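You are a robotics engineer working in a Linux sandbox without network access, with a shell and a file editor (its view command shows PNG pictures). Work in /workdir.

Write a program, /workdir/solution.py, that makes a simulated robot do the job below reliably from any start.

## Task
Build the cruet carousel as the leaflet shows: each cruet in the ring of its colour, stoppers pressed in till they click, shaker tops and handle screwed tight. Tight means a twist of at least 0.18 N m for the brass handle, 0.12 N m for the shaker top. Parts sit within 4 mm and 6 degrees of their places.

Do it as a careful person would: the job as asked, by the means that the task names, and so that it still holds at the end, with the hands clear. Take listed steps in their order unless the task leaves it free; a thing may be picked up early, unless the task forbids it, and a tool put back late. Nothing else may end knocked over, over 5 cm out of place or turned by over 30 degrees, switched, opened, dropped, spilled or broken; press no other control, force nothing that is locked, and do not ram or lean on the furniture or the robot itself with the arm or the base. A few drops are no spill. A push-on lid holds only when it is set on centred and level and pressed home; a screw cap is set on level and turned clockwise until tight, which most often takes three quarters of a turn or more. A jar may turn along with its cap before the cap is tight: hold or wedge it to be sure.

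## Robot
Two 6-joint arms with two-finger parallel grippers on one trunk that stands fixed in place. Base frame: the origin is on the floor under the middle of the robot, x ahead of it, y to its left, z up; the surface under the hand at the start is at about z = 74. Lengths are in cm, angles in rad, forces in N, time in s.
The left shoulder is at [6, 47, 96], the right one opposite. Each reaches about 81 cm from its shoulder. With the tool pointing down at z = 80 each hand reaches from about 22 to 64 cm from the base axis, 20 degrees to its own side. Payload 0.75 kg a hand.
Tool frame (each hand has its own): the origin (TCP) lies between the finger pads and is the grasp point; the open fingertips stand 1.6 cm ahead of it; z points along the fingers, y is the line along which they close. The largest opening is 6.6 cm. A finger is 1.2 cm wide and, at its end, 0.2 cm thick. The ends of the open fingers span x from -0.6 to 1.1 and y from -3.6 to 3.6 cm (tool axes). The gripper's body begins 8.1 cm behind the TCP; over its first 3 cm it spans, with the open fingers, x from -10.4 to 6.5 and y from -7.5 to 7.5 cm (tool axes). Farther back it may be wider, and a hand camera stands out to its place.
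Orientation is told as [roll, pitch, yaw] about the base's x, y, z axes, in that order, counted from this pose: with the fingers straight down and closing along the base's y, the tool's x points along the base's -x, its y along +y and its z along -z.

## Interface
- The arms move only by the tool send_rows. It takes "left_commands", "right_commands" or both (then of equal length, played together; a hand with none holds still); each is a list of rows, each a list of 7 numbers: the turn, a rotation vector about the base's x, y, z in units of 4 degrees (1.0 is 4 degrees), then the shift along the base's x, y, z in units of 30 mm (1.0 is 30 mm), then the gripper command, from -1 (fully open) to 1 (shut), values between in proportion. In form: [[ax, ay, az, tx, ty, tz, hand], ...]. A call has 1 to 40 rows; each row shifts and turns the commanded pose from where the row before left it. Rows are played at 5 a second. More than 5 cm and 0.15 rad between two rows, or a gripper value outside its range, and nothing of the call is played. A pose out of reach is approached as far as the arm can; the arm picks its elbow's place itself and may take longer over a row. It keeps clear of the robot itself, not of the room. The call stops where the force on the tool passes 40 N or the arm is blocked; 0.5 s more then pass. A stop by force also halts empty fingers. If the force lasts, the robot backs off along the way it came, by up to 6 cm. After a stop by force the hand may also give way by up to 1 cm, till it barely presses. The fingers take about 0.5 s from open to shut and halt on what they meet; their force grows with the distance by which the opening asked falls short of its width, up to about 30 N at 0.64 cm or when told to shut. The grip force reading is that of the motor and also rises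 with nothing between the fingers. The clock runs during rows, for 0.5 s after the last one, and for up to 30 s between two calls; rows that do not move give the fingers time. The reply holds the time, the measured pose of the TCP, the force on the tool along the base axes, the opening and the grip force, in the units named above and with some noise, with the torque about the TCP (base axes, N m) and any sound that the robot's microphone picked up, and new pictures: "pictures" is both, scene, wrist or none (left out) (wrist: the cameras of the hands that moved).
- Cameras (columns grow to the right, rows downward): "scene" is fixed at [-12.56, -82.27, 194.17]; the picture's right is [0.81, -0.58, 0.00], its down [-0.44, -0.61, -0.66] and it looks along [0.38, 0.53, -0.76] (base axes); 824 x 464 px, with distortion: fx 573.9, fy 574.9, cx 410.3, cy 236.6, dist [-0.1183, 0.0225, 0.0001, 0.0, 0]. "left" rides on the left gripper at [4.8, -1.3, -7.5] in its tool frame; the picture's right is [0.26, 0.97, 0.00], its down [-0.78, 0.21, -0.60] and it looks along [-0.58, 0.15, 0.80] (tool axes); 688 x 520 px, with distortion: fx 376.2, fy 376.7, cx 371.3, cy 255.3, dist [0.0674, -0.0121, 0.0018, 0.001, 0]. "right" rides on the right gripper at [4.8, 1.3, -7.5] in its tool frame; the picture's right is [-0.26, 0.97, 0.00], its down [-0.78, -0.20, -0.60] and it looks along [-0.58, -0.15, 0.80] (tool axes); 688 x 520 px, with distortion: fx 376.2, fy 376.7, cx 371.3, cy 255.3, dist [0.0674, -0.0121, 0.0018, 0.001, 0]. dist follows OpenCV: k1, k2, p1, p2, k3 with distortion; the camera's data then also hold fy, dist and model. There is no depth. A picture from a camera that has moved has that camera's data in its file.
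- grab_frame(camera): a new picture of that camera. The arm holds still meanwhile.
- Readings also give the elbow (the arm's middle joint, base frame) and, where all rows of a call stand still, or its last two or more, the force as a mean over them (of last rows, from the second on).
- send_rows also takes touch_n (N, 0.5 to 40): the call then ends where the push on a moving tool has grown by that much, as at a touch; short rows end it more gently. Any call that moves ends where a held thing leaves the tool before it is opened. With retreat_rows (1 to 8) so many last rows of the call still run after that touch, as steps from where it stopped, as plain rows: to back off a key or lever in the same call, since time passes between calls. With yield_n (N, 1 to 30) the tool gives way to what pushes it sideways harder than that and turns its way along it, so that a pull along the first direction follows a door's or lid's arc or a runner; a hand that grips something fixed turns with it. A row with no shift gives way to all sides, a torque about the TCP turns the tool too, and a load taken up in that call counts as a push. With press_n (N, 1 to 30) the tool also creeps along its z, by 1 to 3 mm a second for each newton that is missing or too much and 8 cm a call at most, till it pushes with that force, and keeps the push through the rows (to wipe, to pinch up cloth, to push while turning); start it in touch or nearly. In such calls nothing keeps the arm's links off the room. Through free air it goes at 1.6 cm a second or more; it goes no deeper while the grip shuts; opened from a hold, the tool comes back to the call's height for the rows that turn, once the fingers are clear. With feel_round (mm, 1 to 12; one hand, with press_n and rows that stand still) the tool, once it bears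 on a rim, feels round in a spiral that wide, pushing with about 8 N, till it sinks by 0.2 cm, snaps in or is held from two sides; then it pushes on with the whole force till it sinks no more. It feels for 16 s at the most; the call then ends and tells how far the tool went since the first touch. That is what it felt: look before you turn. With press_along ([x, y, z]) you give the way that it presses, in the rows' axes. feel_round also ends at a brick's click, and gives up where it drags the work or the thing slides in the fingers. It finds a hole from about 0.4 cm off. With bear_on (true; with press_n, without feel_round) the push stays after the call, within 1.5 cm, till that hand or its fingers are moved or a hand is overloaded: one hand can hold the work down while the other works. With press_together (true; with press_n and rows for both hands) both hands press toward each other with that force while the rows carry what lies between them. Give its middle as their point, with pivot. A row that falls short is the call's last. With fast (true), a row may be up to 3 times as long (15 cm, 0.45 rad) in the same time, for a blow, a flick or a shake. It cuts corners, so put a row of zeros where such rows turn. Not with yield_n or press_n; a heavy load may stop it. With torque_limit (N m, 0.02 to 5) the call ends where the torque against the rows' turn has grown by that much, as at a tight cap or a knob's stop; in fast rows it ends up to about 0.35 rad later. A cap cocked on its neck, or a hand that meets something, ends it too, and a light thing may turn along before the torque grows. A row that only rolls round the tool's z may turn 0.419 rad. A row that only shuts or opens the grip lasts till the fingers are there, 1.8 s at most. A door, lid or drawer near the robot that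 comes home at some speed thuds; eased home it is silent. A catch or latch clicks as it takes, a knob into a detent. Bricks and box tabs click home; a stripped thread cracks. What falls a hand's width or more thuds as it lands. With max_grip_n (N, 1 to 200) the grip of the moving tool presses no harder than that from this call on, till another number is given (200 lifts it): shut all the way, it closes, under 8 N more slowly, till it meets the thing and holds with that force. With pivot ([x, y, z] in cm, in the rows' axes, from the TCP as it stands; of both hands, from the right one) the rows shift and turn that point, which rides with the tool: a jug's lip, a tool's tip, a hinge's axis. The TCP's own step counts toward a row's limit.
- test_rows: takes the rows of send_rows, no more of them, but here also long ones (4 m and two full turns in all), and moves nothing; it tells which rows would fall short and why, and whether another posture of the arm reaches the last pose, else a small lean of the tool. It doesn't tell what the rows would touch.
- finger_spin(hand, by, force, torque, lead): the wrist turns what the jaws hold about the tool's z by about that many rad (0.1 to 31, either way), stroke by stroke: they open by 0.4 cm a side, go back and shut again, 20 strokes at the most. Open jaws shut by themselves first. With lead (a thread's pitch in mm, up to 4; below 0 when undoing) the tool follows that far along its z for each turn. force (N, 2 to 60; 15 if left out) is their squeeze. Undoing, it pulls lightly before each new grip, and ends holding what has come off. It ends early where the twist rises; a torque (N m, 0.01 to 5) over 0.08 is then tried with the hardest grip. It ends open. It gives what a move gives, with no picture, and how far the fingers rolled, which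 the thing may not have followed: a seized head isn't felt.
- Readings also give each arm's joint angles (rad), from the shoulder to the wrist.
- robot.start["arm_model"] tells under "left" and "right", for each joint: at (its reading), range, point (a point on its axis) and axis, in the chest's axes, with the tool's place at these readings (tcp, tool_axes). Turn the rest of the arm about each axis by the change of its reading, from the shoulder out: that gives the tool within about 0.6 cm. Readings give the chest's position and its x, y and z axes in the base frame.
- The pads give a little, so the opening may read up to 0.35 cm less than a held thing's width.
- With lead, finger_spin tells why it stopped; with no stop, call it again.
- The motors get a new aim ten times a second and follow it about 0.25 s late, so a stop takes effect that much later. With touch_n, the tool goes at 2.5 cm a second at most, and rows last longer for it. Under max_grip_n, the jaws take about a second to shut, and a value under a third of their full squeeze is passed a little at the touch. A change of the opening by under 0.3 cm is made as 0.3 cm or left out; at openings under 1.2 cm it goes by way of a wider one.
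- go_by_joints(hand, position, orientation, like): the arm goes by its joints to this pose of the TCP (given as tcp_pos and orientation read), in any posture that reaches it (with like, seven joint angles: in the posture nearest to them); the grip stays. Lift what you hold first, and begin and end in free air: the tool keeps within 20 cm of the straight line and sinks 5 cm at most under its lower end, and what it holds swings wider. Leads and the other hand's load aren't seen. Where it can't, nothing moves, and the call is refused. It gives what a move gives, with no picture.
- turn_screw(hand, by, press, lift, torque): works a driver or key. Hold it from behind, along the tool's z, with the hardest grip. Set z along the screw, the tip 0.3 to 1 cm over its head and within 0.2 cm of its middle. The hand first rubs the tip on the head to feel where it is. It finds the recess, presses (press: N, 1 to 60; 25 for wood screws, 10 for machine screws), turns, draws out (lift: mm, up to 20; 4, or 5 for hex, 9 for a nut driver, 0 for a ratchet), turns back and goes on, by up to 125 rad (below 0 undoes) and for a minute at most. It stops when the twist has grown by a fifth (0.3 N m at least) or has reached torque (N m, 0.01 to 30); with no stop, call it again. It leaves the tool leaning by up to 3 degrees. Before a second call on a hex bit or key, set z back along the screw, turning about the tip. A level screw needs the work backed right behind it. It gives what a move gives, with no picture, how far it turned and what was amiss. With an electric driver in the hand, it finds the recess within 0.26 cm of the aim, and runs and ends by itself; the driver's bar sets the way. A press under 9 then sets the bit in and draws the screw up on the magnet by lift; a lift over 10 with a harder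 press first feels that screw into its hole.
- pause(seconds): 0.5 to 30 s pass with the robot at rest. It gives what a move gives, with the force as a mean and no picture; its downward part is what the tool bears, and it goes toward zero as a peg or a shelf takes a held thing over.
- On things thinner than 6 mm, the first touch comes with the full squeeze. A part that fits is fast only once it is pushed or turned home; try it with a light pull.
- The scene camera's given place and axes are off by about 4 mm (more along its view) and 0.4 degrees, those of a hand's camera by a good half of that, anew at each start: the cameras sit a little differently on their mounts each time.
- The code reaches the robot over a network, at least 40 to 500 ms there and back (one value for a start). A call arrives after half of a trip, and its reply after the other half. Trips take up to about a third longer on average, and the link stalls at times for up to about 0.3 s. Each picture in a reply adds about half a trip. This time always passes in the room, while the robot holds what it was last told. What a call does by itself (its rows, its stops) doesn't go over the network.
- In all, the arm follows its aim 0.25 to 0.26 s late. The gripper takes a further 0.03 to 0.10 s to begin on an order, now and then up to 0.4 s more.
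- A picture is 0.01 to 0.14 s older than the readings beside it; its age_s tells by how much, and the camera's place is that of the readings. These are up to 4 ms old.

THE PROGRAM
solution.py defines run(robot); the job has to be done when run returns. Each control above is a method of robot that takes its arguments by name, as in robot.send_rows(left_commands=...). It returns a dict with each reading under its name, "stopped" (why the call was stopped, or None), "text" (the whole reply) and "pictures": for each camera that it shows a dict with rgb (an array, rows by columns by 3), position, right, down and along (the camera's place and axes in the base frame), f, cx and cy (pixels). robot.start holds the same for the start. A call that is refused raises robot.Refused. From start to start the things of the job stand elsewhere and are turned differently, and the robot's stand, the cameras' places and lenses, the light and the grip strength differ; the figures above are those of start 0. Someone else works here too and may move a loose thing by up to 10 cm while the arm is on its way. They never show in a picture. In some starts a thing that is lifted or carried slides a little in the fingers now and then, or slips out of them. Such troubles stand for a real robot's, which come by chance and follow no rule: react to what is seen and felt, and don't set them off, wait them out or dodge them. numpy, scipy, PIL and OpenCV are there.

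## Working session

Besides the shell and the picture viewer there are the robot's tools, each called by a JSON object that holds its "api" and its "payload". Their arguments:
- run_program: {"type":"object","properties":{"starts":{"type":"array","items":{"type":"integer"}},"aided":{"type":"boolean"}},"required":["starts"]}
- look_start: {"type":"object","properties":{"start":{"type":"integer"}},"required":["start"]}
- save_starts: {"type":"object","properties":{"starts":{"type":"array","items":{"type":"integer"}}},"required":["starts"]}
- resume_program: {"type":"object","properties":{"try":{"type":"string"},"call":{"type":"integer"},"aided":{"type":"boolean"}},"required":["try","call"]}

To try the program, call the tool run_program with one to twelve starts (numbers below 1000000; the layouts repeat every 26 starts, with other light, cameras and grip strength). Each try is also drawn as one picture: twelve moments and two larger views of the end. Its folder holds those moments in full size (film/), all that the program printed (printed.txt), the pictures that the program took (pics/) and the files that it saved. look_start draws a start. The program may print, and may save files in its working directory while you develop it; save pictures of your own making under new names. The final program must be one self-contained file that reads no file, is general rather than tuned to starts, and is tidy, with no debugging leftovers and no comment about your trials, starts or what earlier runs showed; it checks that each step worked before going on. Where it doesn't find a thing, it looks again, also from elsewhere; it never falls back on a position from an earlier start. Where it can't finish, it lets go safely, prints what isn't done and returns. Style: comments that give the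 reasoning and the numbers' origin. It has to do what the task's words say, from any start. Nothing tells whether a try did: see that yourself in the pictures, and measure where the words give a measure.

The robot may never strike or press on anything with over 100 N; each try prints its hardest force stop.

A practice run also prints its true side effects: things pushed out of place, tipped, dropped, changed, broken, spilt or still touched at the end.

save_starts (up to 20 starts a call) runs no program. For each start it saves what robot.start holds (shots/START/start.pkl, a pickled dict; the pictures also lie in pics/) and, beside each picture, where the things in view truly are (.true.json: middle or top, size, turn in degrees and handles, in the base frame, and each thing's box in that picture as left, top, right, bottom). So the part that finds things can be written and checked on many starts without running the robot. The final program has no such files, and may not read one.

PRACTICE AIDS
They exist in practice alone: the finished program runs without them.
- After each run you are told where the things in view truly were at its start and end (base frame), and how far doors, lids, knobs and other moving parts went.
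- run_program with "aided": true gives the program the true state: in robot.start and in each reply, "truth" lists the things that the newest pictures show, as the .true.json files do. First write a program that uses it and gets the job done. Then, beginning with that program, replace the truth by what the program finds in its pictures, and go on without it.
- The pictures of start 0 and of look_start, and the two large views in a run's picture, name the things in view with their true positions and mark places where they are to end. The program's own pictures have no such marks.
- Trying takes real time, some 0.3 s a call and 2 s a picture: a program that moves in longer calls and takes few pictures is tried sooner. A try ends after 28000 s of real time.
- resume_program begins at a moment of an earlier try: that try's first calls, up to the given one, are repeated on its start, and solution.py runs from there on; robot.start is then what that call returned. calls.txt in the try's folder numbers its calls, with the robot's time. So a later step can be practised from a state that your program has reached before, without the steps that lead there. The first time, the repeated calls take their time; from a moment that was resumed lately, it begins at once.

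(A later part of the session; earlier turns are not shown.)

```bash
cd /workdir; cat src/d_shape.py src/e_parts.py
```

```text
class Shape:
    """A solid of revolution: its section as (radius, height) corners, going out, up and back in.

    rims lists the corners that show as crisp circles (all, if left out); limbs tells whether its
    sides show too; a hole is not solid.
    """

    def __init__(self, section, rims=None, limbs=True, solid=True):
        self.section = np.array(section, float)
        self.rims = self.section[self.section[:, 0] > 0 if rims is None else np.array(rims, int)]
        self.radius, self.height = self.section.max(axis=0)
        a, b = self.section, np.roll(self.section, -1, axis=0)
        real = (a[:, 0] > 0) | (b[:, 0] > 0)
        self.a, self.b = a[real], b[real]
        self.normals = unit((self.b - self.a)[:, ::-1] * [1.0, -1.0])
        self.limbs, self.solid = limbs, solid
        # Its outer corners and the middles between them, each with all that lies below, fill it out.
        outer = np.r_[self.section, (self.a + self.b) / 2]
        hidden = ((outer[:, None] <= outer).all(axis=2) & (outer[:, None] < outer).any(axis=2)).any(axis=1)
        self.steps = np.unique(outer[~hidden], axis=0)

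    def edges(self, eye, spacing):
        """Points and tangents of the rims and limbs, as seen from eye (all in its own axes)."""
        points, tangents = [np.zeros((0, 3))], [np.zeros((0, 3))]
        for r, z in self.rims:
            phi = np.linspace(0, 2 * math.pi, int(np.clip(2 * math.pi * r / spacing, 12, 160)), endpoint=False)
            c, s = np.cos(phi), np.sin(phi)
            points.append(np.c_[r * c, r * s, np.full(len(phi), z)])
            tangents.append(np.c_[-s, c, np.zeros(len(phi))])
        off, bearing = max(math.hypot(eye[0], eye[1]), 1e-6), math.atan2(eye[1], eye[0])
        for a, b, n in zip(self.a, self.b, self.normals) if self.limbs else ():
            cosine = (a[0] - n[1] / n[0] * (eye[2] - a[1])) / off if n[0] > 0.05 else 2.0
            if abs(cosine) < 1:
                count = max(1, int(np.linalg.norm(b - a) / spacing))
                rz = a + (b - a) * ((np.arange(count) + 0.5) / count)[:, None]
                for phi in (bearing + math.acos(cosine), bearing - math.acos(cosine)):
                    lift = np.array([heading(phi), UP])
                    points.append(rz @ lift)
                    tangents.append(np.tile(unit(b - a) @ lift, (count, 1)))
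        return np.concatenate(points), np.concatenate(tangents)

    def surface(self, count=160):
        """Points spread evenly over its faces, and their normals."""
        area = np.cumsum(np.linalg.norm(self.b - self.a, axis=1) * (self.a + self.b)[:, 0])
        k = np.arange(count)
        face = np.searchsorted(area, (k + 0.5) / count * area[-1])
        rz = self.a[face] + (self.b - self.a)[face] * (0.2 + 0.6 * (k * 0.7549 % 1))[:, None]
        out = np.c_[np.cos(k * 2.39996), np.sin(k * 2.39996)]  # the golden angle
        return np.c_[out * rz[:, :1], rz[:, 1]], np.c_[out * self.normals[face, :1], self.normals[face, 1]]

    def blocks(self, points, eye):
        """Whether the sight lines from points to eye cut one of its faces (each is a cone)."""
        d = eye - points
        far = np.linalg.norm(d, axis=1, keepdims=True)
        d = d / far
        aa = (d[:, :2] ** 2).sum(axis=1, keepdims=True)
        bb = (d[:, :2] * points[:, :2]).sum(axis=1, keepdims=True)
        cc = (points[:, :2] ** 2).sum(axis=1, keepdims=True)
        nr, nz = self.normals.T
        k0, k1 = (self.normals * self.a).sum(axis=1) - nz * points[:, 2:], -nz * d[:, 2:]
        A, B, C = nr ** 2 * aa - k1 ** 2, nr ** 2 * bb - k0 * k1, nr ** 2 * cc - k0 ** 2
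        square = B * B - A * C
        hit = np.zeros(len(points), bool)
        side = self.b - self.a
        for sign in (1.0, -1.0):
            t = (-B + sign * np.sqrt(np.maximum(square, 0))) / np.where(np.abs(A) < 1e-12, 1e-12, A)
            r = np.sqrt(np.maximum(aa * t * t + 2 * bb * t + cc, 0)) - self.a[:, 0]
            z = points[:, 2:] + t * d[:, 2:] - self.a[:, 1]
            along = (r * side[:, 0] + z * side[:, 1]) / (side ** 2).sum(axis=1)
            hit |= ((square > -1e-9) & (t > 0.06) & (t < far) & (along >= 0) & (along <= 1)
                    & (np.abs(r * nr + z * nz) < 1e-3)).any(axis=1)
        return hit


class Sphere(Shape):
    """A ball resting on its origin; only its silhouette shows."""

    def __init__(self, radius):
        angles = np.linspace(0, math.pi, 9)
        super().__init__(radius * np.c_[np.sin(angles).round(6), 1 - np.cos(angles)], rims=[])

    def edges(self, eye, spacing):
        centre = UP * self.radius
        towards, sine = unit(eye - centre), self.radius / np.linalg.norm(eye - centre)
        a = unit(np.cross(towards, [0.8, 0.6, 0.0]))
        b = np.cross(towards, a)
        phi = np.linspace(0, 2 * math.pi, int(np.clip(2 * math.pi * self.radius / spacing, 16, 80)), endpoint=False)
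        c, s = np.cos(phi)[:, None], np.sin(phi)[:, None]
        return centre + self.radius * (sine * towards + math.sqrt(1 - sine ** 2) * (c * a + s * b)), c * b - s * a


class Thing:
    """A part: its pose (origin in the middle of its underside) and its pieces, each a shape with an offset."""

    def __init__(self, kind, pose):
        self.kind, self.pose = kind, pose
        self.pieces = KINDS[kind]
        self.radius = self.pieces[0][0].radius
        self.height = self.pieces[0][0].height
        self.size = math.hypot(self.radius, self.height / 2) + 0.1  # of a sphere that holds it

    def middle(self):
        return self.pose.apply(UP * self.height / 2)

    def skin(self):
        """Points all over it, in its own axes."""
        shape = self.pieces[0][0]
        out = np.array([heading(a) for a in np.arange(20) * math.pi / 10])
        return np.concatenate([shape.surface(int(40 + 6 * self.radius ** 2))[0]] + [out * r + UP * z for r, z in shape.section])

    def upright(self):
        return self.pose.tilt() < 0.35

    def away(self, point):
        """The level distance of its middle from a point, or from many."""
        return np.linalg.norm(np.asarray(point)[..., :2] - self.middle()[:2], axis=-1)

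    def posts(self):
        """Upright cylinders (x, y, radius, top) that together hold it."""
        if self.upright():
            return np.array([[*p[:2], r, p[2]] for shape, offset in self.pieces if shape.solid
                             for r, z in shape.steps for p in [self.pose.apply(offset + UP * z)]])
        section = self.pieces[0][0].section
        return np.array([[*p[:2], self.radius, p[2] + self.radius * math.sin(self.pose.tilt())]
                         for p in self.pose.apply(np.outer(np.linspace(0.15, 0.85, 4) * section[:, 1].max(), UP))])

    def blocks(self, points, eye):
        points, eye = self.pose.local(points), self.pose.local(eye)
        near = np.linalg.norm(np.cross(unit(eye - points), UP * self.height / 2 - points), axis=1) < self.size
        hit = np.zeros(len(points), bool)
        if near.any():
            for shape, offset in self.pieces:
                if shape.solid:
                    hit[near] |= shape.blocks(points[near] - offset, eye - offset)
        return hit

    def visible(self, points, view, others):
        keep = view.in_sight(points)
        for thing in [self] + [t for t in others if t is not self]:
            if keep.any() and (thing is self or thing.may_hide(self, view.pose.p)):
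                keep[keep] = ~thing.blocks(points[keep], view.pose.p)
        return keep

    def may_hide(self, other, eye):
        a, b = self.middle() - eye, other.middle() - eye
        near, far = np.linalg.norm(a), np.linalg.norm(b)
        return (near - self.size < far + other.size
                and np.linalg.norm(a / near - b / far) < 1.3 * (self.size / near + other.size / far))

    def colours(self, views, others=(), piece=0):
        """Colours from all over one piece's visible surface, as shares of the cameras' white."""
        shape, offset = self.pieces[piece]
        points, normals = shape.surface()
        points, normals = self.pose.apply(points + offset), normals @ self.pose.R.T
        colours = [np.zeros((0, 3))]
        for view in views:
            facing = points[np.sum(unit(view.pose.p - points) * normals, axis=1) > 0.4]
            facing = facing[self.visible(facing, view, others)]
            if len(facing):
                colours.append(view.sample(view.project(facing)) / view.chain.white)
        return np.concatenate(colours)

    def glint(self, views, others=()):
        """How much a ball's mirror image of the lamp stands out, as a share of white.

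        From any side that image lies at the ball's focus, half its radius above its middle.
        """
        focus, rises = self.pose.p + UP * 1.5, []
        ring = np.array([heading(a) for a in np.arange(12) * math.pi / 6])[:, :2]
        for view in views:
            if view.may_show(focus, 0.0) and self.visible(self.pose.p[None] + UP * 2.0, view, others)[0]:
                offsets = np.multiply.outer([0.0, 0.15, 0.3, 0.7], ring) * view.focal / view.pose.local(focus)[2]
                pale = (view.sample(view.project(focus) + offsets) / view.chain.white).min(axis=-1)
                rises.append(pale[:3].max() - np.percentile(pale[3], 70))
        return float(np.median(rises)) if rises else 0.0

    def outline(self, view, others=(), pixels=5.0):
        """Its visible edges in a view, about that many pixels apart: points and picture normals."""
        eye = self.pose.local(view.pose.p)
        if not view.may_show(self.middle(), self.size):
            return np.zeros((0, 3)), np.zeros((0, 2))
        spacing = pixels * max(np.linalg.norm(eye), 6.0) / view.focal[0]
        parts = [shape.edges(eye - offset, spacing) for shape, offset in self.pieces]
        points = self.pose.apply(np.concatenate([p + offset for (p, _), (_, offset) in zip(parts, self.pieces)]))
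        tangents = np.concatenate([t for _, t in parts]) @ self.pose.R.T
        keep = self.visible(points, view, others)
        points, tangents = points[keep], tangents[keep]
        along = unit(view.project(points + 0.01 * tangents) - view.project(points))
        return points, along[:, ::-1] * [1.0, -1.0]


def edge_strength(view, pixels, normals, reach):
    """Colour contrast across each edge, at offsets of half a pixel out to reach on both sides."""
    steps = np.arange(-2 * reach - 2, 2 * reach + 3) * 0.5
    line = pixels[:, None] + steps[None, :, None] * normals[:, None]
    aside = normals[:, None, ::-1] * [1.5, -1.5]
    colours = view.sample(np.stack([line - aside, line, line + aside])).mean(axis=0)
    # Dividing by the brightness's root keeps edges in the shade comparable with those in the light.
    change = colours[:, 4:] - colours[:, :-4]
    return np.linalg.norm(change, axis=2) / np.sqrt(colours[:, 2:-2].mean(axis=2) + 15.0), steps[2:-2]


def nearest_edges(view, pixels, normals, reach):
    """For each predicted edge the offset (px) of the best edge near it, and how clear that is (0..1)."""
    strength, steps = edge_strength(view, pixels, normals, int(math.ceil(reach)) + 1)
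    mid = strength[:, 1:-1]
    peak = (mid >= strength[:, :-2]) & (mid > strength[:, 2:])
    clear = mid ** 2 / (mid ** 2 + 0.9 ** 2)  # the grain alone gives about 0.3
    merit = np.where(peak, clear * np.sqrt(np.sqrt(mid)) * np.exp(-(steps[1:-1] / reach) ** 2), 0.0)
    k, rows = merit.argmax(axis=1), np.arange(len(pixels))
    left, top, right = (strength[rows, k + i] for i in range(3))
    offset = steps[k + 1] + 0.25 * (left - right) / np.minimum(left - 2 * top + right, -1e-6)
    found = merit[rows, k] > 0
    return np.where(found, offset, 0.0), np.where(found, clear[rows, k], 0.0)


def edge_equations(thing, view, others, reach):
    """Edge misses of a thing in a view: (change with its twist, misses in px, weights, points)."""
    points, normals = thing.outline(view, others)
    if len(points) < 4:
        return np.zeros((0, 6)), np.zeros(0), np.zeros(0), np.zeros((0, 3))
    offset, clear = nearest_edges(view, view.project(points), normals, reach)
    across = np.einsum("ni,nij->nj", normals, view.by_point(points))
    weight = clear / (1 + (offset / (0.35 * reach + 0.3)) ** 2) ** 2
    return np.c_[across, np.cross(points - thing.pose.p, across)], offset, weight, points


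def fit(loose, views, others=(), reaches=(8, 5, 3, 2, 2), close=False):
    """Moves things until their edges lie on those of the pictures; returns for each the share that do.

    loose lists (things, spread): these things may be off together, about the first one's origin, by
    six sizes (cm, rad) along the base axes, or by twists given as rows. Each view may be off by the
    half millimetre that the calibration leaves. In close work, though, places count as the working
    hand sees them: its view, the first, stays, and the others are shifted to agree with it.
    """
    bases = [np.diag(spread) if np.ndim(spread) == 1 else np.array(spread) for _, spread in loose]
    bases = [basis[np.abs(basis).sum(axis=1) > 0] for basis in bases]
    ends = np.cumsum([0] + [len(basis) for basis in bases])
    twists = {thing: np.zeros((ends[-1], 6)) for group, _ in loose for thing in group}
    for (group, _), basis, first in zip(loose, bases, ends):
        for thing in group:
            swing = np.cross(basis[:, 3:], thing.pose.p - group[0].pose.p)
            twists[thing][first:first + len(basis)] = np.c_[basis[:, :3] + swing, basis[:, 3:]]
    total, others = np.zeros(ends[-1]), list(dict.fromkeys([*twists, *others]))
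    gives = [0.0] + [0.1] * (len(views) - 1) if close else [0.05] * len(views)
    drifts = np.zeros((len(views), 3))
    for reach in reaches:
        H, g, solutions = np.eye(len(total)), -total, []
        tally = {thing: np.array([0.0, 5.0]) for thing in twists}
        for view, give, drift in zip(views, gives, drifts):
            N = np.zeros((len(total) + 4,) * 2)
            for thing, twist in twists.items():
                J, offset, weight, _ = edge_equations(thing, view, others, reach)
                A = np.c_[J[:, :3] * give, J @ twist.T, offset]
                N += A.T @ (A * weight[:, None])
                tally[thing] += weight.sum(), len(weight)
            N[:3, -1] -= drift
            solutions.append(np.linalg.solve(N[:3, :3] + np.eye(3), N[:3, 3:]))
            N = N[3:, 3:] - N[3:, :3] @ solutions[-1]
            H, g = H + N[:-1, :-1], g + N[:-1, -1]
        step = np.linalg.solve(H, g)
        total = total + step
        for thing, twist in twists.items():
            thing.pose = thing.pose.moved(step @ twist)
        for view, give, drift, solved in zip(views, gives, drifts, solutions) if close else ():
            drift += solved @ np.r_[-step, 1.0]
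            view.shift(give * solved @ np.r_[step, -1.0])
    # A ball mirrors its surroundings, so its faint edge says little about whether it is there.
    return {thing: thing.glint(views, others) if thing.kind == "ball" else good / count
            for thing, (good, count) in tally.items()}


def shift_grid(first, second, reach, step):
    """Twists that shift along two directions by up to reach."""
    ticks = np.arange(-round(reach / step), round(reach / step) + 1) * step
    return np.array([np.r_[a * first + b * second, 0, 0, 0] for a in ticks for b in ticks if math.hypot(a, b) <= reach])


def best_twist(things, twists, views, others):
    """Of many small motions about the first thing's origin the one that matches best, and how well (0..1)."""
    origin, others = things[0].pose.p, list(dict.fromkeys([*things, *others]))
    turns = Rotation.from_rotvec(twists[:, 3:]).as_matrix()
    score, count = np.zeros(len(twists)), 1
    for view in views:
        points, normals = (np.concatenate(part) for part in zip(*[thing.outline(view, others, 8.0) for thing in things]))
        if len(points):
            pixels = view.project((points - origin) @ turns.transpose(0, 2, 1) + origin + twists[:, None, :3])
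            across, along = (np.sum((np.sqrt(view.sample(pixels + d) + 15) - np.sqrt(view.sample(pixels - d) + 15)) ** 2, axis=-1)
                             for d in (1.3 * normals, normals[:, ::-1] * [1.3, -1.3]))
            score, count = score + (across / (across + 3 * along + 0.3)).sum(axis=1), count + len(points)
    # Chance moves the score by a quarter of the count's root; a motion has to gain more than that.
    size = np.linalg.norm(twists, axis=1)
    best = np.argmax(score - 0.6 * math.sqrt(count) * np.sqrt(size / size.max()))
    return twists[best], score[best] / (count + 10)


def scan(things, twists, views, others=()):
    """Moves things by the best of these twists.

    This finds the right edges where fit, which goes to the nearest ones, would settle on wrong ones.
    """
    twist, origin = best_twist(things, twists, views, others)[0], things[0].pose.p
    for thing in things:
        thing.pose = Pose(origin + twist[:3], turn(twist[3:])) @ thing.pose.shifted(-origin)


TABLE = 74.0  # from the robot's description
TRAY = 74.5  # the trays' floors are 5 mm thick
POCKET_CIRCLE, RING_CIRCLE = 4.6, 6.8


def _one(*args, **kwargs):
    return [(Shape(*args, **kwargs), np.zeros(3))]


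def _around(shape, radius, count):
    return [(shape, radius * heading(2 * math.pi * k / count)) for k in range(count)]


# The kit's parts (cm), measured by fitting these sections to close views from several sides.
_SHAKER = _one([(0, 0), (1.82, 0), (2.0, 0.25), (2.0, 4.23), (1.4, 4.66), (1.4, 6.0), (1.03, 6.0), (1.03, 4.6),
                (0, 4.6)], rims=[1, 3, 4, 5, 6])
_BOTTLE = _one([(0, 0), (1.8, 0), (2.0, 0.27), (1.98, 4.88), (1.08, 6.27), (1.08, 7.62), (0.65, 7.62), (0.65, 6.2),
                (0, 6.2)], rims=[1, 4, 5, 6])
KINDS = {
    "foot": _one([(0, 0), (8.5, 0), (8.5, 1.0), (8.02, 1.55), (5.32, 1.55), (3.89, 1.55), (0.6, 1.55), (0.6, 6.7),
                  (0.5, 6.88), (0.4, 6.88), (0.4, 9.0), (0.28, 9.15), (0, 9.15)], rims=[1, 2, 3, 4, 5, 6, 8, 11]),
    "cage": _one([(0.65, 0), (6.1, 0), (6.1, 1.0), (1.4, 1.0), (1.4, 1.87), (0.65, 1.87)])
    + _around(Shape([(1.06, 0), (1.2, 0), (1.2, 1.0), (1.06, 1.0)], rims=[3], limbs=False, solid=False),
              POCKET_CIRCLE, 6),
    "ball": [(Sphere(1.0), np.zeros(3))],
    "platter": _one([(0.65, 0), (9.8, 0), (9.8, 0.87), (9.65, 1.0), (1.69, 1.0), (1.69, 3.22), (0.68, 3.22)],
                    rims=[1, 2, 4, 5, 6])
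    + _around(Shape([(0, 1.0), (2.42, 1.0), (2.42, 1.8), (2.32, 1.8), (2.13, 1.58), (2.13, 1.03), (0, 1.03)],
                    rims=[1, 2, 4, 5]), RING_CIRCLE, 5),
    "collar": _one([(0.45, 0), (1.4, 0), (1.4, 0.8), (0.52, 0.8)]),
    "handle": _one([(0, 0), (1.26, 0), (1.26, 1.59), (0.55, 2.09), (0.55, 4.3), (1.27, 4.61), (1.27, 5.81),
                    (0.78, 6.33), (0, 6.33)]),
    "pepper": _SHAKER,
    "salt": _SHAKER,
    "chilli": _one([(0, 0), (1.85, 0), (2.0, 0.22), (2.0, 4.8), (1.64, 4.8), (1.64, 0.8), (0, 0.8)], rims=[1, 3, 4]),
    "vinegar": _BOTTLE,
    "soy": _BOTTLE,
    "lid": _one([(0, 0), (1.5, 0), (1.5, 0.68), (2.0, 0.68), (2.0, 0.98), (0.69, 1.42), (0.69, 2.58), (0.5, 2.8),
                 (0, 2.8)]),
    "stopper": _one([(0, 0), (0.5, 0), (0.63, 0.15), (0.63, 0.9), (1.1, 0.9), (1.1, 2.2), (0.8, 2.58), (0, 2.58)],
                    rims=[1, 4, 6]),
    "top": _one([(0, 0), (1.66, 0), (1.66, 1.56), (0, 1.56)]),
}

COUNTS = {**dict.fromkeys(KINDS, 1), "ball": 6, "stopper": 2, "top": 2}
CRUETS = ("soy", "vinegar", "chilli", "salt", "pepper")

# Colours as shares of white. A cruet's is the mean of its own and that of its ring, which is lit from above.
COLOURS = {"soy": (0.15, 0.15, 0.14), "vinegar": (0.5, 0.16, 0.13), "chilli": (0.24, 0.41, 0.3),
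           "salt": (0.68, 0.68, 0.66), "pepper": (0.17, 0.25, 0.4), "lid": (0.3, 0.5, 0.36),
           "handle": (0.4, 0.27, 0.06), "collar": (0.55, 0.42, 0.11), "stopper": (0.72, 0.7, 0.66),
           "top": (0.55, 0.55, 0.53), "ball": (0.42, 0.38, 0.32)}


def colour_gap(colours, kind):
    """How unlike a kind the median of some colours is: by hue, and less by brightness, which shade changes."""
    r, g, b = np.log((np.median(colours, axis=0) + 0.03) / (np.array(COLOURS[kind]) + 0.03))
    return math.hypot(r - g, b - g, 0.5 * g)
```

```bash
cd /workdir; cat src/f_find.py src/g_arm.py
```

```text
def calibrate(views, chains, tracks, things=(), rounds=12):
    """Finds both arms' reading errors from the feature tracks and, once found, the parts' edges.

    The features tie the views together; the parts, which stand at known heights, fix the rest.
    Returns the share of the features that fit.
    """
    prior, each = np.tile(Chain.SPREAD, len(chains)) ** -2.0, len(Chain.SPREAD)
    for k in range(rounds):
        H, g, follow, share = feature_equations(views, chains, tracks, 1.5 if things else max(1.5, 40 * 0.6 ** k))
        H, g = H + np.diag(prior), g + prior * np.concatenate([chain.errors for chain in chains])
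        solutions = []
        for thing in things:
            rows = [np.zeros((0, len(g) + 4))]
            for view in views:
                J, offset, weight, points = edge_equations(thing, view, things, max(2.0, 6.0 - 1.5 * k))
                by_error = np.zeros((len(J), len(g)))
                first = each * chains.index(view.chain)
                by_camera = -np.c_[J[:, :3], np.cross(points - view.pose.p, J[:, :3])]
                by_error[:, first:first + each] = by_camera @ view.by_errors()
                # Neighbouring edge points err alike: a part counts for some 40 of them in a view.
                weight = weight * 40.0 / (40.0 + weight.sum()) / 0.5 ** 2
                rows.append(np.c_[J[:, [0, 1, 5]], by_error, -offset] * np.sqrt(weight)[:, None])
            A = np.concatenate(rows)
            N = A.T @ A
            solved = np.linalg.solve(N[:3, :3] + np.diag([1.0, 1.0, 100.0]), N[:3, 3:])
            N = N[3:, 3:] - N[3:, :3] @ solved
            H, g = H + N[:-1, :-1], g + N[:-1, -1]
            solutions.append(solved)
        step = -np.linalg.solve(H, g)
        follow(step)
        for thing, solved in zip(things, solutions):
            x, y, spin = -solved @ np.r_[step, 1.0]
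            thing.pose = thing.pose.moved(np.array([x, y, 0, 0, 0, spin]))
        for i, chain in enumerate(chains):
            chain.errors += step[each * i:each * i + each]
        for view in views:
            view.update()
    return share


class Chart:
    """A patch of the table as the views show it from above, level by level."""

    def __init__(self, views, low, high, cell=0.1):
        self.views, self.cell = views, cell
        self.xs, self.ys = (np.arange(a, b, cell) for a, b in zip(low, high))
        self.fields = {}

    def points(self, z, stride=1):
        x, y = np.meshgrid(self.xs[::stride], self.ys[::stride], indexing="ij")
        return np.stack([x, y, np.full(x.shape, z)], axis=-1)

    def from_above(self, view, z):
        """A view redrawn on the level z: (slices of the chart, colours, weights); None if it shows none of it."""
        coarse = self.points(z, 8)
        pixels = view.project(coarse).astype(np.float32)
        rise = view.pose.p - coarse
        far = np.linalg.norm(rise, axis=-1)
        # Far and slanting parts of a view are too coarse to count.
        weight = view.clear_at(pixels) * np.clip(2.5 * (rise[..., 2] / far - 0.35), 0, 1) * np.clip((50 - far) / 20, 0, 1)
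        i, j = np.nonzero(weight)
        if len(i) < 4 or i.min() == i.max() or j.min() == j.max():
            return None
        part = np.s_[i.min():i.max() + 1, j.min():j.max() + 1]
        size = (8 * (j.max() - j.min()), 8 * (i.max() - i.min()))
        fine = [cv2.warpAffine(a[part].astype(np.float32), np.diag([8.0, 8.0, 1.0])[:2], size) for a in (pixels, weight)]
        return (np.s_[8 * i.min():8 * i.max(), 8 * j.min():8 * j.max()],
                cv2.remap(view.smooth, fine[0], None, cv2.INTER_LINEAR).astype(np.float32), fine[1] * view.clear_at(fine[0]))

    def field(self, z):
        """The mean direction of edges on a level: cosine and sine of twice their normal's angle, by their strength.

        Edges that truly lie on the level agree between the views; all others average out.
        """
        z = round(z, 1)
        if z not in self.fields:
            total = np.zeros((3, len(self.xs), len(self.ys)), np.float32)
            for view in self.views:
                drawn = self.from_above(view, z)
                if drawn:
                    part, colours, weight = drawn
                    root = np.sqrt(colours + 15.0)  # as in edge_strength
                    gx, gy = (cv2.Sobel(root, cv2.CV_32F, *order) for order in ((0, 1), (1, 0)))
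                    xx, yy, xy = (np.einsum("ijk,ijk->ij", a, b) for a, b in ((gx, gx), (gy, gy), (gx, gy)))
                    total[:, part[0], part[1]] += weight * np.array([xx - yy, 2 * xy, xx + yy + 1.5]) / (xx + yy + 1.5)
            self.fields[z] = (total[:2] / (total[2] + 0.15)).astype(np.float16)
        return self.fields[z]

    def match(self, points, tangents):
        """How well edges through these points, with x and y counted from each place of the chart, show (up to 1)."""
        n = int(np.abs(points[:, :2]).max() / self.cell) + 3
        cells = np.round(points[:, :2] / self.cell).astype(int) + n
        twice = 2 * np.arctan2(tangents[:, 0], -tangents[:, 1])
        score = np.zeros((len(self.xs), len(self.ys)), np.float32)
        for z in np.unique(points[:, 2].round(1)):
            own = points[:, 2].round(1) == z
            for field, part in zip(self.field(z), (np.cos, np.sin)):
                kernel = np.zeros((2 * n + 1, 2 * n + 1), np.float32)
                np.add.at(kernel, tuple(cells[own].T), part(twice[own]) / len(points))
                score += cv2.filter2D(field.astype(np.float32), -1, cv2.GaussianBlur(kernel, (0, 0), 0.7),
                                      borderType=cv2.BORDER_CONSTANT)
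        return score

    def glints(self, z):
        """How far small white spots on a level stand out from their surroundings, as a share of white."""
        total = np.zeros((2, len(self.xs), len(self.ys)), np.float32)
        disc = cv2.getStructuringElement(cv2.MORPH_ELLIPSE, (int(1.1 / self.cell),) * 2)
        for view in self.views:
            drawn = self.from_above(view, z)
            if drawn:
                part, colours, weight = drawn
                spots = cv2.morphologyEx((colours / view.chain.white).min(axis=2).astype(np.float32), cv2.MORPH_TOPHAT, disc)
                total[:, part[0], part[1]] += weight * np.array([spots, np.ones_like(spots)])
        return total[0] / (total[1] + 0.15)

    def peaks(self, score, count):
        """The cells of the highest scores that lie at least 1.2 cm apart."""
        cells, score, n = [], score.copy(), int(1.2 / self.cell)
        for _ in range(count):
            i, j = np.unravel_index(score.argmax(), score.shape)
            cells.append((i, j))
            score[max(i - n, 0):i + n + 1, max(j - n, 0):j + n + 1] = -1
        return cells


# The circles (radius, height) by which each kind is first spotted from above.
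MARKS = {
    "foot": [(5.32, 1.55), (3.89, 1.55), (8.5, 1.0)],
    "cage": [(6.1, 1.0), (0.65, 1.87)],
    "platter": [(9.8, 0.95), (1.69, 3.22)],
    "collar": [(1.4, 0.8), (0.5, 0.8)],
    "handle": [(0.78, 6.33), (1.27, 5.81)],
    "pepper": [(1.4, 6.0), (1.03, 6.0)],
    "salt": [(1.4, 6.0), (1.03, 6.0)],
    "chilli": [(2.0, 4.8), (1.64, 4.8)],
    "vinegar": [(1.08, 7.62), (0.65, 7.62)],
    "soy": [(1.08, 7.62), (0.65, 7.62)],
    "lid": [(2.0, 0.98)],
    "stopper": [(0.8, 2.58), (1.1, 2.0)],
    "top": [(1.66, 1.56)],
}


def rests(kind):
    """The poses in which a part can rest on level ground at height zero, the upright one first."""
    shape = KINDS[kind][0][0]
    poses = [Pose(np.zeros(3))]
    if kind not in ("foot", "cage", "platter", "ball"):
        section = np.r_[shape.section, shape.section * [-1, 1]]
        corners = section[ConvexHull(section).vertices]
        centre = np.array([0.0, shape.surface()[0][:, 2].mean()])
        for a, b in zip(corners, np.roll(corners, -1, axis=0)):
            nr, nz = unit((b - a)[::-1] * [1.0, -1.0])
            if nr > 0.1 and 0.15 < (centre - a) @ (b - a) / ((b - a) @ (b - a)) < 0.85:
                poses.append(Pose(UP * (a @ [nr, nz]), turn([0.0, math.atan2(nr, -nz), 0.0])))
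    return poses


def matches(chart, thing):
    """For each yaw that matters, how well a thing at its height would show at each place of the chart."""
    rest = thing.pose
    if thing.kind == "ball":
        yield 0.0, chart.glints(rest.p[2] + 1.5)
    elif thing.upright():
        ring = np.array([heading(a) for a in np.arange(400) * math.pi / 200])
        marks = [(r * ring + UP * (rest.p[2] + z), np.cross(UP, ring)) for r, z in MARKS[thing.kind]]
        yield 0.0, chart.match(*(np.concatenate(part) for part in zip(*marks)))
    else:
        # Its edges as seen from above, as far as they run level, each put on the nearest half centimetre.
        eye = rest.local(thing.middle() + [0.1, 0.1, 60.0])
        points, tangents = thing.pieces[0][0].edges(eye, 0.05)
        points, tangents = rest.apply(points), tangents @ rest.R.T
        keep = (np.abs(tangents[:, 2]) < 0.6) & ~thing.blocks(points, rest.apply(eye))
        points, tangents = points[keep] - thing.middle() * [1, 1, 0], tangents[keep]
        points[:, 2] = np.round(points[:, 2] * 2) / 2
        for yaw in np.arange(24) * math.pi / 12:
            yield yaw, chart.match(points @ turn(UP * yaw).T, tangents @ turn(UP * yaw).T)


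def candidates(chart, kind, rest, free, count):
    """Things of a kind, resting in the pose rest, at the likeliest of the chart's free places."""
    thing = Thing(kind, rest)
    score, best_yaw = np.full(free.shape, -1.0), np.zeros(free.shape)
    for yaw, trial in matches(chart, thing):
        better = free & (trial > score)
        score[better], best_yaw[better] = trial[better], yaw
    things = []
    for i, j in chart.peaks(score, count):
        if score[i, j] > 0.15:
            spun = Pose([chart.xs[i], chart.ys[j], 0.0], turn(UP * best_yaw[i, j]))
            things.append(Thing(kind, spun @ rest.shifted(-thing.middle() * [1, 1, 0])))
            if len(thing.pieces) > 1:
                find_spin(things[-1], chart.views)
    return things


def find_spin(thing, views, others=()):
    """Turns the cage or the platter about its axis until its pockets or rings lie on those of the pictures.

    It turns by half their pitch at the most, so each piece keeps its number.
    """
    pitch = 2 * math.pi / (len(thing.pieces) - 1)
    shape, offset = thing.pieces[1]
    spins = np.arange(-0.5, 0.5, 0.01) * pitch
    phi = np.arange(20) * math.pi / 10
    out = np.c_[np.cos(phi), np.sin(phi), 0 * phi]
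    centres = np.array([[turn(UP * spin) @ piece[1] for piece in thing.pieces[1:]] for spin in spins])
    total, count = np.zeros(len(spins)), np.zeros(len(spins))
    for view in views:
        if view.may_show(thing.middle(), thing.size):
            # Inside a pocket or ring the colour is another than just outside.
            inner, outer = (view.project(thing.pose.apply(centres[:, :, None] + out * (shape.radius + d)
                                                          + UP * (shape.height + 1.0) / 2)) for d in (-0.45, 0.45))
            flat = inner.reshape(len(spins), -1, 2).astype(np.float32)
            clear = view.clear_at(flat) * view.clear_at(outer.reshape(flat.shape).astype(np.float32))
            change = np.linalg.norm(np.sqrt(view.sample(inner) + 15) - np.sqrt(view.sample(outer) + 15), axis=-1)
            total += (np.minimum(change, 3.0).reshape(clear.shape) * clear).sum(axis=1)
            count += clear.sum(axis=1)
    thing.pose = Pose(thing.pose.p, thing.pose.R @ turn(UP * spins[np.argmax(total / (count + 10))]))


class Plate:
    """A flat rectangle with round corners that lies roughly square to the robot: a tray or the ball strip."""

    def __init__(self, pose, half, corner):
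        self.pose, self.half, self.corner = pose, np.array(half), corner

    def border(self, spacing, inset=0.0):
        """Points and tangents along its straight edges."""
        points, tangents = [], []
        for axis, sign in ((0, 1), (0, -1), (1, 1), (1, -1)):
            length = self.half[1 - axis] - max(self.corner, inset)
            for t in np.linspace(-length, length, int(2 * length / spacing) + 2):
                points.append(np.eye(3)[axis] * sign * (self.half[axis] - inset) + np.eye(3)[1 - axis] * t)
                tangents.append(np.eye(3)[1 - axis])
        return self.pose.apply(points), np.array(tangents) @ self.pose.R.T

    def outside(self, points):
        """How far points lie outside it, seen from above; below zero within."""
        beyond = np.abs((points[..., :2] - self.pose.p[:2]) @ self.pose.R[:2, :2]) - self.half
        return np.linalg.norm(np.maximum(beyond, 0), axis=-1) + np.minimum(beyond.max(axis=-1), 0)


def find_plate(chart, half, corner, z, allowed):
    """The best match for a plate with its top at z and its middle at an allowed place: (score, plate)."""
    best = (-1.0, None)
    for yaw in np.radians(np.arange(-15.0, 15.1)):
        plate = Plate(Pose(UP * z, turn(UP * yaw)), half, corner)
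        score = np.where(allowed, chart.match(*plate.border(chart.cell)), -1)
        (i, j), = chart.peaks(score, 1)
        plate.pose.p[:2] = chart.xs[i], chart.ys[j]
        best = max(best, (score[i, j], plate), key=lambda b: b[0])
    return best


FULL_OPENING = 6.6
WRIST_REACH = 59.2  # shoulder to wrist; the arm is straight at 60.6, and steers badly just before


class Trouble(Exception):
    """A step did not go as planned."""


class Slipped(Trouble):
    """A part has left the hand."""


def row(twist, grip):
    """A row of send_rows: turns count in 4 degrees, shifts in 3 cm."""
    return [float(x) for x in np.r_[np.degrees(twist[3:]) / 4, twist[:3] / 3, grip]]


class Link:
    """The line to the robot; keeps the newest readings and counts the snaps that are heard."""

    def __init__(self, robot):
        self.robot = robot
        self.reply = dict(robot.start)
        self.snaps = 0

    def call(self, name, **arguments):
        try:
            answer = getattr(self.robot, name)(**arguments)
        except self.robot.Refused as refusal:
            raise Trouble("the robot refused: %s" % refusal) from refusal
        self.reply.update(answer)
        self.snaps += any(line.startswith("heard") and ("snap" in line or "click" in line) for line in answer["text"].splitlines())
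        return answer

    def send(self, rows_by_arm, **options):
        """Plays rows, 40 at a call, for one hand or both; returns why they were stopped, or None."""
        length = max(len(rows) for rows in rows_by_arm.values())
        for first in range(0, length, 40):
            commands = {arm.side + "_commands": (rows + arm.still(length - len(rows)))[first:first + 40]
                        for arm, rows in rows_by_arm.items()}
            if self.call("send_rows", **commands, **options)["stopped"]:
                for arm in rows_by_arm:  # after a stop the command is the measured pose
                    arm.slack, arm.strain = np.zeros(6), np.zeros(6)
                break
        return self.reply["stopped"]


class Arm:
    """Moves one hand to true poses, in spite of reading errors and joint friction."""

    # A joint follows its command only once that leads by PLAY, and then pushes by STIFF (N m per rad)
    # for each further lead. Both are from comparing commands with readings.
    PLAY = np.radians([0.2, 0.65, 0.25, 0.2, 0.25, 0.3])
    STIFF = np.array([43.0, 265.0, 227.0, 10.4, 37.0, 10.4])
    RUN = np.radians([0.7, 1.6, 0.8, 1.0, 1.0, 1.5])  # a run well beyond the play

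    def __init__(self, link, side):
        self.link, self.side = link, side
        self.sign = 1.0 if side == "left" else -1.0
        self.chain = Chain(link.reply, side)
        self.eye = np.array([4.8, -1.3 * self.sign, -7.5])  # its camera, in tool axes
        self.slack = np.zeros(6)  # how far each joint's command is thought to lead it
        self.strain = np.zeros(6)  # and how much farther, since something is in the hand's way
        self.aim = None
        self.grip = -1.0
        self.held, self.hold, self.width = None, None, 0.0  # the part in the hand, its pose in tool axes, its width

    def reading(self, name):
        return self.link.reply[self.side + "_" + name]

    @property
    def opening(self):
        return float(self.reading("grip_width"))

    def read_pose(self):
        return Pose(self.reading("tcp_pos"), Rotation.from_euler("xyz", self.reading("orientation")).as_matrix() @ TOOL_DOWN)

    def joints(self):
        """Read joint angles, sharpened by the tool's pose, which is told more finely."""
        q = np.array(self.reading("joint angles"))[Chain.JOINTS]
        miss = self.chain.frames(q)[0].twist_to(self.read_pose())
        J = self.chain.jacobian(q) * np.array([1, 1, 1, 20, 20, 20])[:, None]
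        return q + np.linalg.solve(J.T @ J + 0.5 * np.eye(6), J.T @ (miss * [1, 1, 1, 20, 20, 20]))

    def pose(self):
        return self.chain.correction(self.joints()) @ self.read_pose()

    def held_pose(self):
        return self.pose() @ self.hold

    def bearing(self, point):
        """The heading from the shoulder to a point."""
        return math.atan2(point[1] - self.chain.shoulder[1], point[0] - self.chain.shoulder[0])

    def distance(self, points):
        """The level distance from the shoulder."""
        return np.linalg.norm(points[..., :2] - self.chain.shoulder[:2], axis=-1)

    def reach_left(self, pose):
        """How much nearer than its limit the wrist is for this pose (cm)."""
        wrist = pose.p - pose.R[:, 2] * np.linalg.norm(self.chain.tool.p - self.chain.points[4])
        return WRIST_REACH - np.linalg.norm(wrist - self.chain.shoulder - self.chain.errors[12:15])

    def within_reach(self, pose):
        """The pose, drawn in towards the shoulder as far as is needed."""
        while self.reach_left(pose) < 0 and self.distance(pose.p) > 20.0:
            pose = pose.shifted(-0.3 * heading(self.bearing(pose.p)))
        return pose

    def joints_for(self, pose):
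        """The joint readings at which the hand truly has this pose; None if it can't."""
        q = self.chain.solve(self.chain.base().inverse() @ pose) if self.reach_left(pose) > -0.9 else None
        if q is None:
            return None
        q = q - self.chain.errors[:6]
        inside = (q > self.chain.limits[:, 0] + 0.04) & (q < self.chain.limits[:, 1] - 0.04)
        return q if inside.all() and q[4] > 0.12 else None

    def turns_through(self, poses):
        """Whether the hand can go through these poses without a joint meeting its limit."""
        path = [self.joints_for(pose) for pose in poses[::4] + poses[-1:]]
        return all(q is not None for q in path) and np.abs(np.diff(path, axis=0)).max() < 1.5

    def must_reach(self, pose):
        q = self.joints_for(pose)
        if q is None:
            raise Trouble("the %s hand can't reach %s" % (self.side, np.round(pose.p, 1)))
        return q

    def way(self, start, goal, pace):
        """Joint angles a row apart from start to goal, with gentle ends and at most pace cm a row.

        The wrist's joints turn evenly, so they never pass a limit. The fingertips go straight but
        for a bend round the shoulder, so the way is in reach if both its ends are.
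        """
        a, b = self.chain.true_pose(start).p, self.chain.true_pose(goal).p
        centre, swing = self.chain.shoulder * [1, 1, 0], wrap(self.bearing(b) - self.bearing(a))
        rows = max(np.linalg.norm(b - a) / pace, np.linalg.norm(goal - start) / 0.13)
        ramp = min(2, int(rows / 2))
        steps = np.r_[np.arange(1, ramp + 1) / (ramp + 1), np.ones(max(1, math.ceil(rows - ramp)))]
        steps = np.r_[steps, steps[:ramp][::-1]]
        path = []
        for share in np.cumsum(steps) / steps.sum():
            point = centre + turn(UP * swing * share) @ ((1 - share) * (a - centre) + share * turn(-UP * swing) @ (b - centre))
            q = start + (goal - start) * share
            for _ in range(2):
                J = self.chain.jacobian(q)[:3, :3]
                q[:3] += np.linalg.solve(J.T @ J + 10.0 * np.eye(3), J.T @ (point - self.chain.true_pose(q).p))
            path.append(q)
        return path

    def path_through(self, goals, pace):
        """The way through several joint postures; it halts a row at each, as the arm would cut the corner."""
        path = [self.joints()]
        for goal in goals:
            path += self.way(path[-1], goal, pace) + [goal]
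        return path[1:-1]

    def still(self, count):
        return [row(np.zeros(6), self.grip)] * count

    def rows_for(self, path):
        """Rows that take the joints along path, each joint's command leading it by its play."""
        q = self.joints()
        command = self.chain.frames(q + self.slack + self.strain)[0]
        rows, self.strain, self.aim = [], np.zeros(6), path[-1]
        for aim in path:
            # A joint that has hardly anything to do is left in its friction.
            urge = np.clip(np.abs(aim - q) / np.radians(0.12) - 0.25, 0, 1)
            self.slack = self.slack + urge * (np.sign(aim - q) * self.PLAY - self.slack)
            q, target = aim, self.chain.frames(aim + self.slack)[0]
            twist = command.twist_to(target)
            pieces = math.ceil(max(np.linalg.norm(twist[:3]) / 4.9, np.linalg.norm(twist[3:]) / 0.147, 1e-9))
            rows += [row(twist / pieces, self.grip)] * pieces
            command = target
        return rows

    def play(self, rows, **options):
        """Sends rows and makes sure that what the hand held is still in it."""
        stopped = self.link.send({self: rows}, **options)
        if self.held and stopped:
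            self.link.send({self: self.still(2)})  # gives empty fingers the time to shut
        if self.held and self.has_lost():
            raise Slipped("the %s slipped out of the hand" % self.held.kind)
        return stopped

    def has_lost(self):
        return self.opening < self.width - 0.7

    def follow(self, poses):
        """Goes to the first of some poses that lie close together, and on through the others, a row each."""
        path = [self.must_reach(pose) for pose in poses]
        stopped = self.play(self.rows_for(self.way(self.joints(), path[0], 0.5) + path[1:]))
        if stopped:
            raise Trouble(stopped)

    def move(self, *goals, pace=4.0):
        """A move through free air."""
        stopped = self.play(self.rows_for(self.path_through([self.must_reach(goal) for goal in goals], pace)))
        if stopped:
            raise Trouble(stopped)

    def approach(self, goal, pace):
        """Comes to goal from 1.5 cm above, on a last run in which every joint slides one way.

        Joints that have no part in coming down still go by more than their play, so that they all
        stop the same distance behind their commands each time.
        """
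        q = self.must_reach(goal)
        down = np.linalg.lstsq(self.chain.jacobian(q), np.r_[-1.5 * UP, 0, 0, 0], rcond=1e-4)[0]
        run = np.where(np.abs(down) > 0.0015, np.sign(down), 1.0) * np.maximum(np.abs(down), self.RUN)
        path = self.path_through([q - run], pace)
        stopped = self.play(self.rows_for(path + [q - run * share for share in (1.0, 0.65, 0.3, 0.0)]))
        if stopped:
            raise Trouble(stopped)

    def line_up(self, goal, tolerance):
        """Approaches goal again and again, till friction leaves the held part or the fingertips close enough to it."""
        point = self.hold.p if self.held else UP * TIP_Z
        for count in range(2, 9):
            self.approach(goal, pace=1.5)
            if np.linalg.norm((self.pose().apply(point) - goal.apply(point))[:2]) < tolerance:
                break
            # Chance and a steady error both play in: aim off by a shrinking share of each miss.
            self.strain = (1 - 1 / count) * (self.aim - self.joints())

    def push(self, goal, pace=0.5, **options):
        """Moves to a goal that something may keep the hand from."""
        stopped = self.play(self.rows_for(self.way(self.joints(), self.must_reach(goal), pace)), **options)
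        if not stopped:
            self.strain = self.aim - self.joints()
        return stopped

    def bear(self, poses, force, **options):
        """Goes through poses, a row each, while pushing on what is there with force (N, base axes).

        Simply aiming deeper would make the soft arm skid outward by half as much. Instead each
        joint's command leads by its own share of the load, so the push is straight.
        """
        path = [q + self.chain.jacobian(q)[:3].T @ force / 100 / self.STIFF for q in map(self.must_reach, poses)]
        before = self.joints() + self.strain
        ramp = [before + (path[0] - before) * share for share in (0.33, 0.67)]
        stopped = self.play(self.rows_for(ramp + path) + self.still(2), **options)
        if not stopped:
            self.strain = self.aim - self.joints()
        return stopped

    def relax(self):
        """Takes the command back to where the hand is, so that it does not jump on letting go."""
        q = self.joints()
        twist = self.chain.frames(q + self.slack + self.strain)[0].twist_to(self.chain.frames(q)[0])
        self.slack, self.strain = np.zeros(6), np.zeros(6)
        self.link.send({self: [row(twist / 3, self.grip)] * 3})

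    def ask_opening(self, width):
        """Sets the opening that the next rows ask for."""
        self.grip = float(np.clip(1 - 2 * width / FULL_OPENING, -1, 1))

    def set_opening(self, width):
        self.ask_opening(width)
        self.link.send({self: self.still(1)})

    def shut(self, force):
        self.grip = 1.0
        self.link.send({self: self.still(1)}, max_grip_n=force)

    def facing(self, target, distance, yaw, lean):
        """The pose at which the camera sees target from that distance, between the fingertips."""
        R = attitude(yaw, lean)
        return Pose(target - R @ (self.eye + distance * unit(np.array([0.0, 0.0, 2.5]) - self.eye)), R)

    def holding_at(self, point, R, axis=UP):
        """The pose nearest to the axes R at which the held part is at point, along axis."""
        own = R @ self.hold.R[:, 2]
        tip = np.cross(own, axis)
        R = turn(unit(tip) * math.atan2(np.linalg.norm(tip), own @ axis)) @ R
        return Pose(point - R @ self.hold.p, R)

    def look(self):
        picture = self.link.call("grab_frame", camera=self.side)["pictures"][self.side]
        return View(picture, self.chain, self.joints(), self.read_pose(), self.opening)
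```

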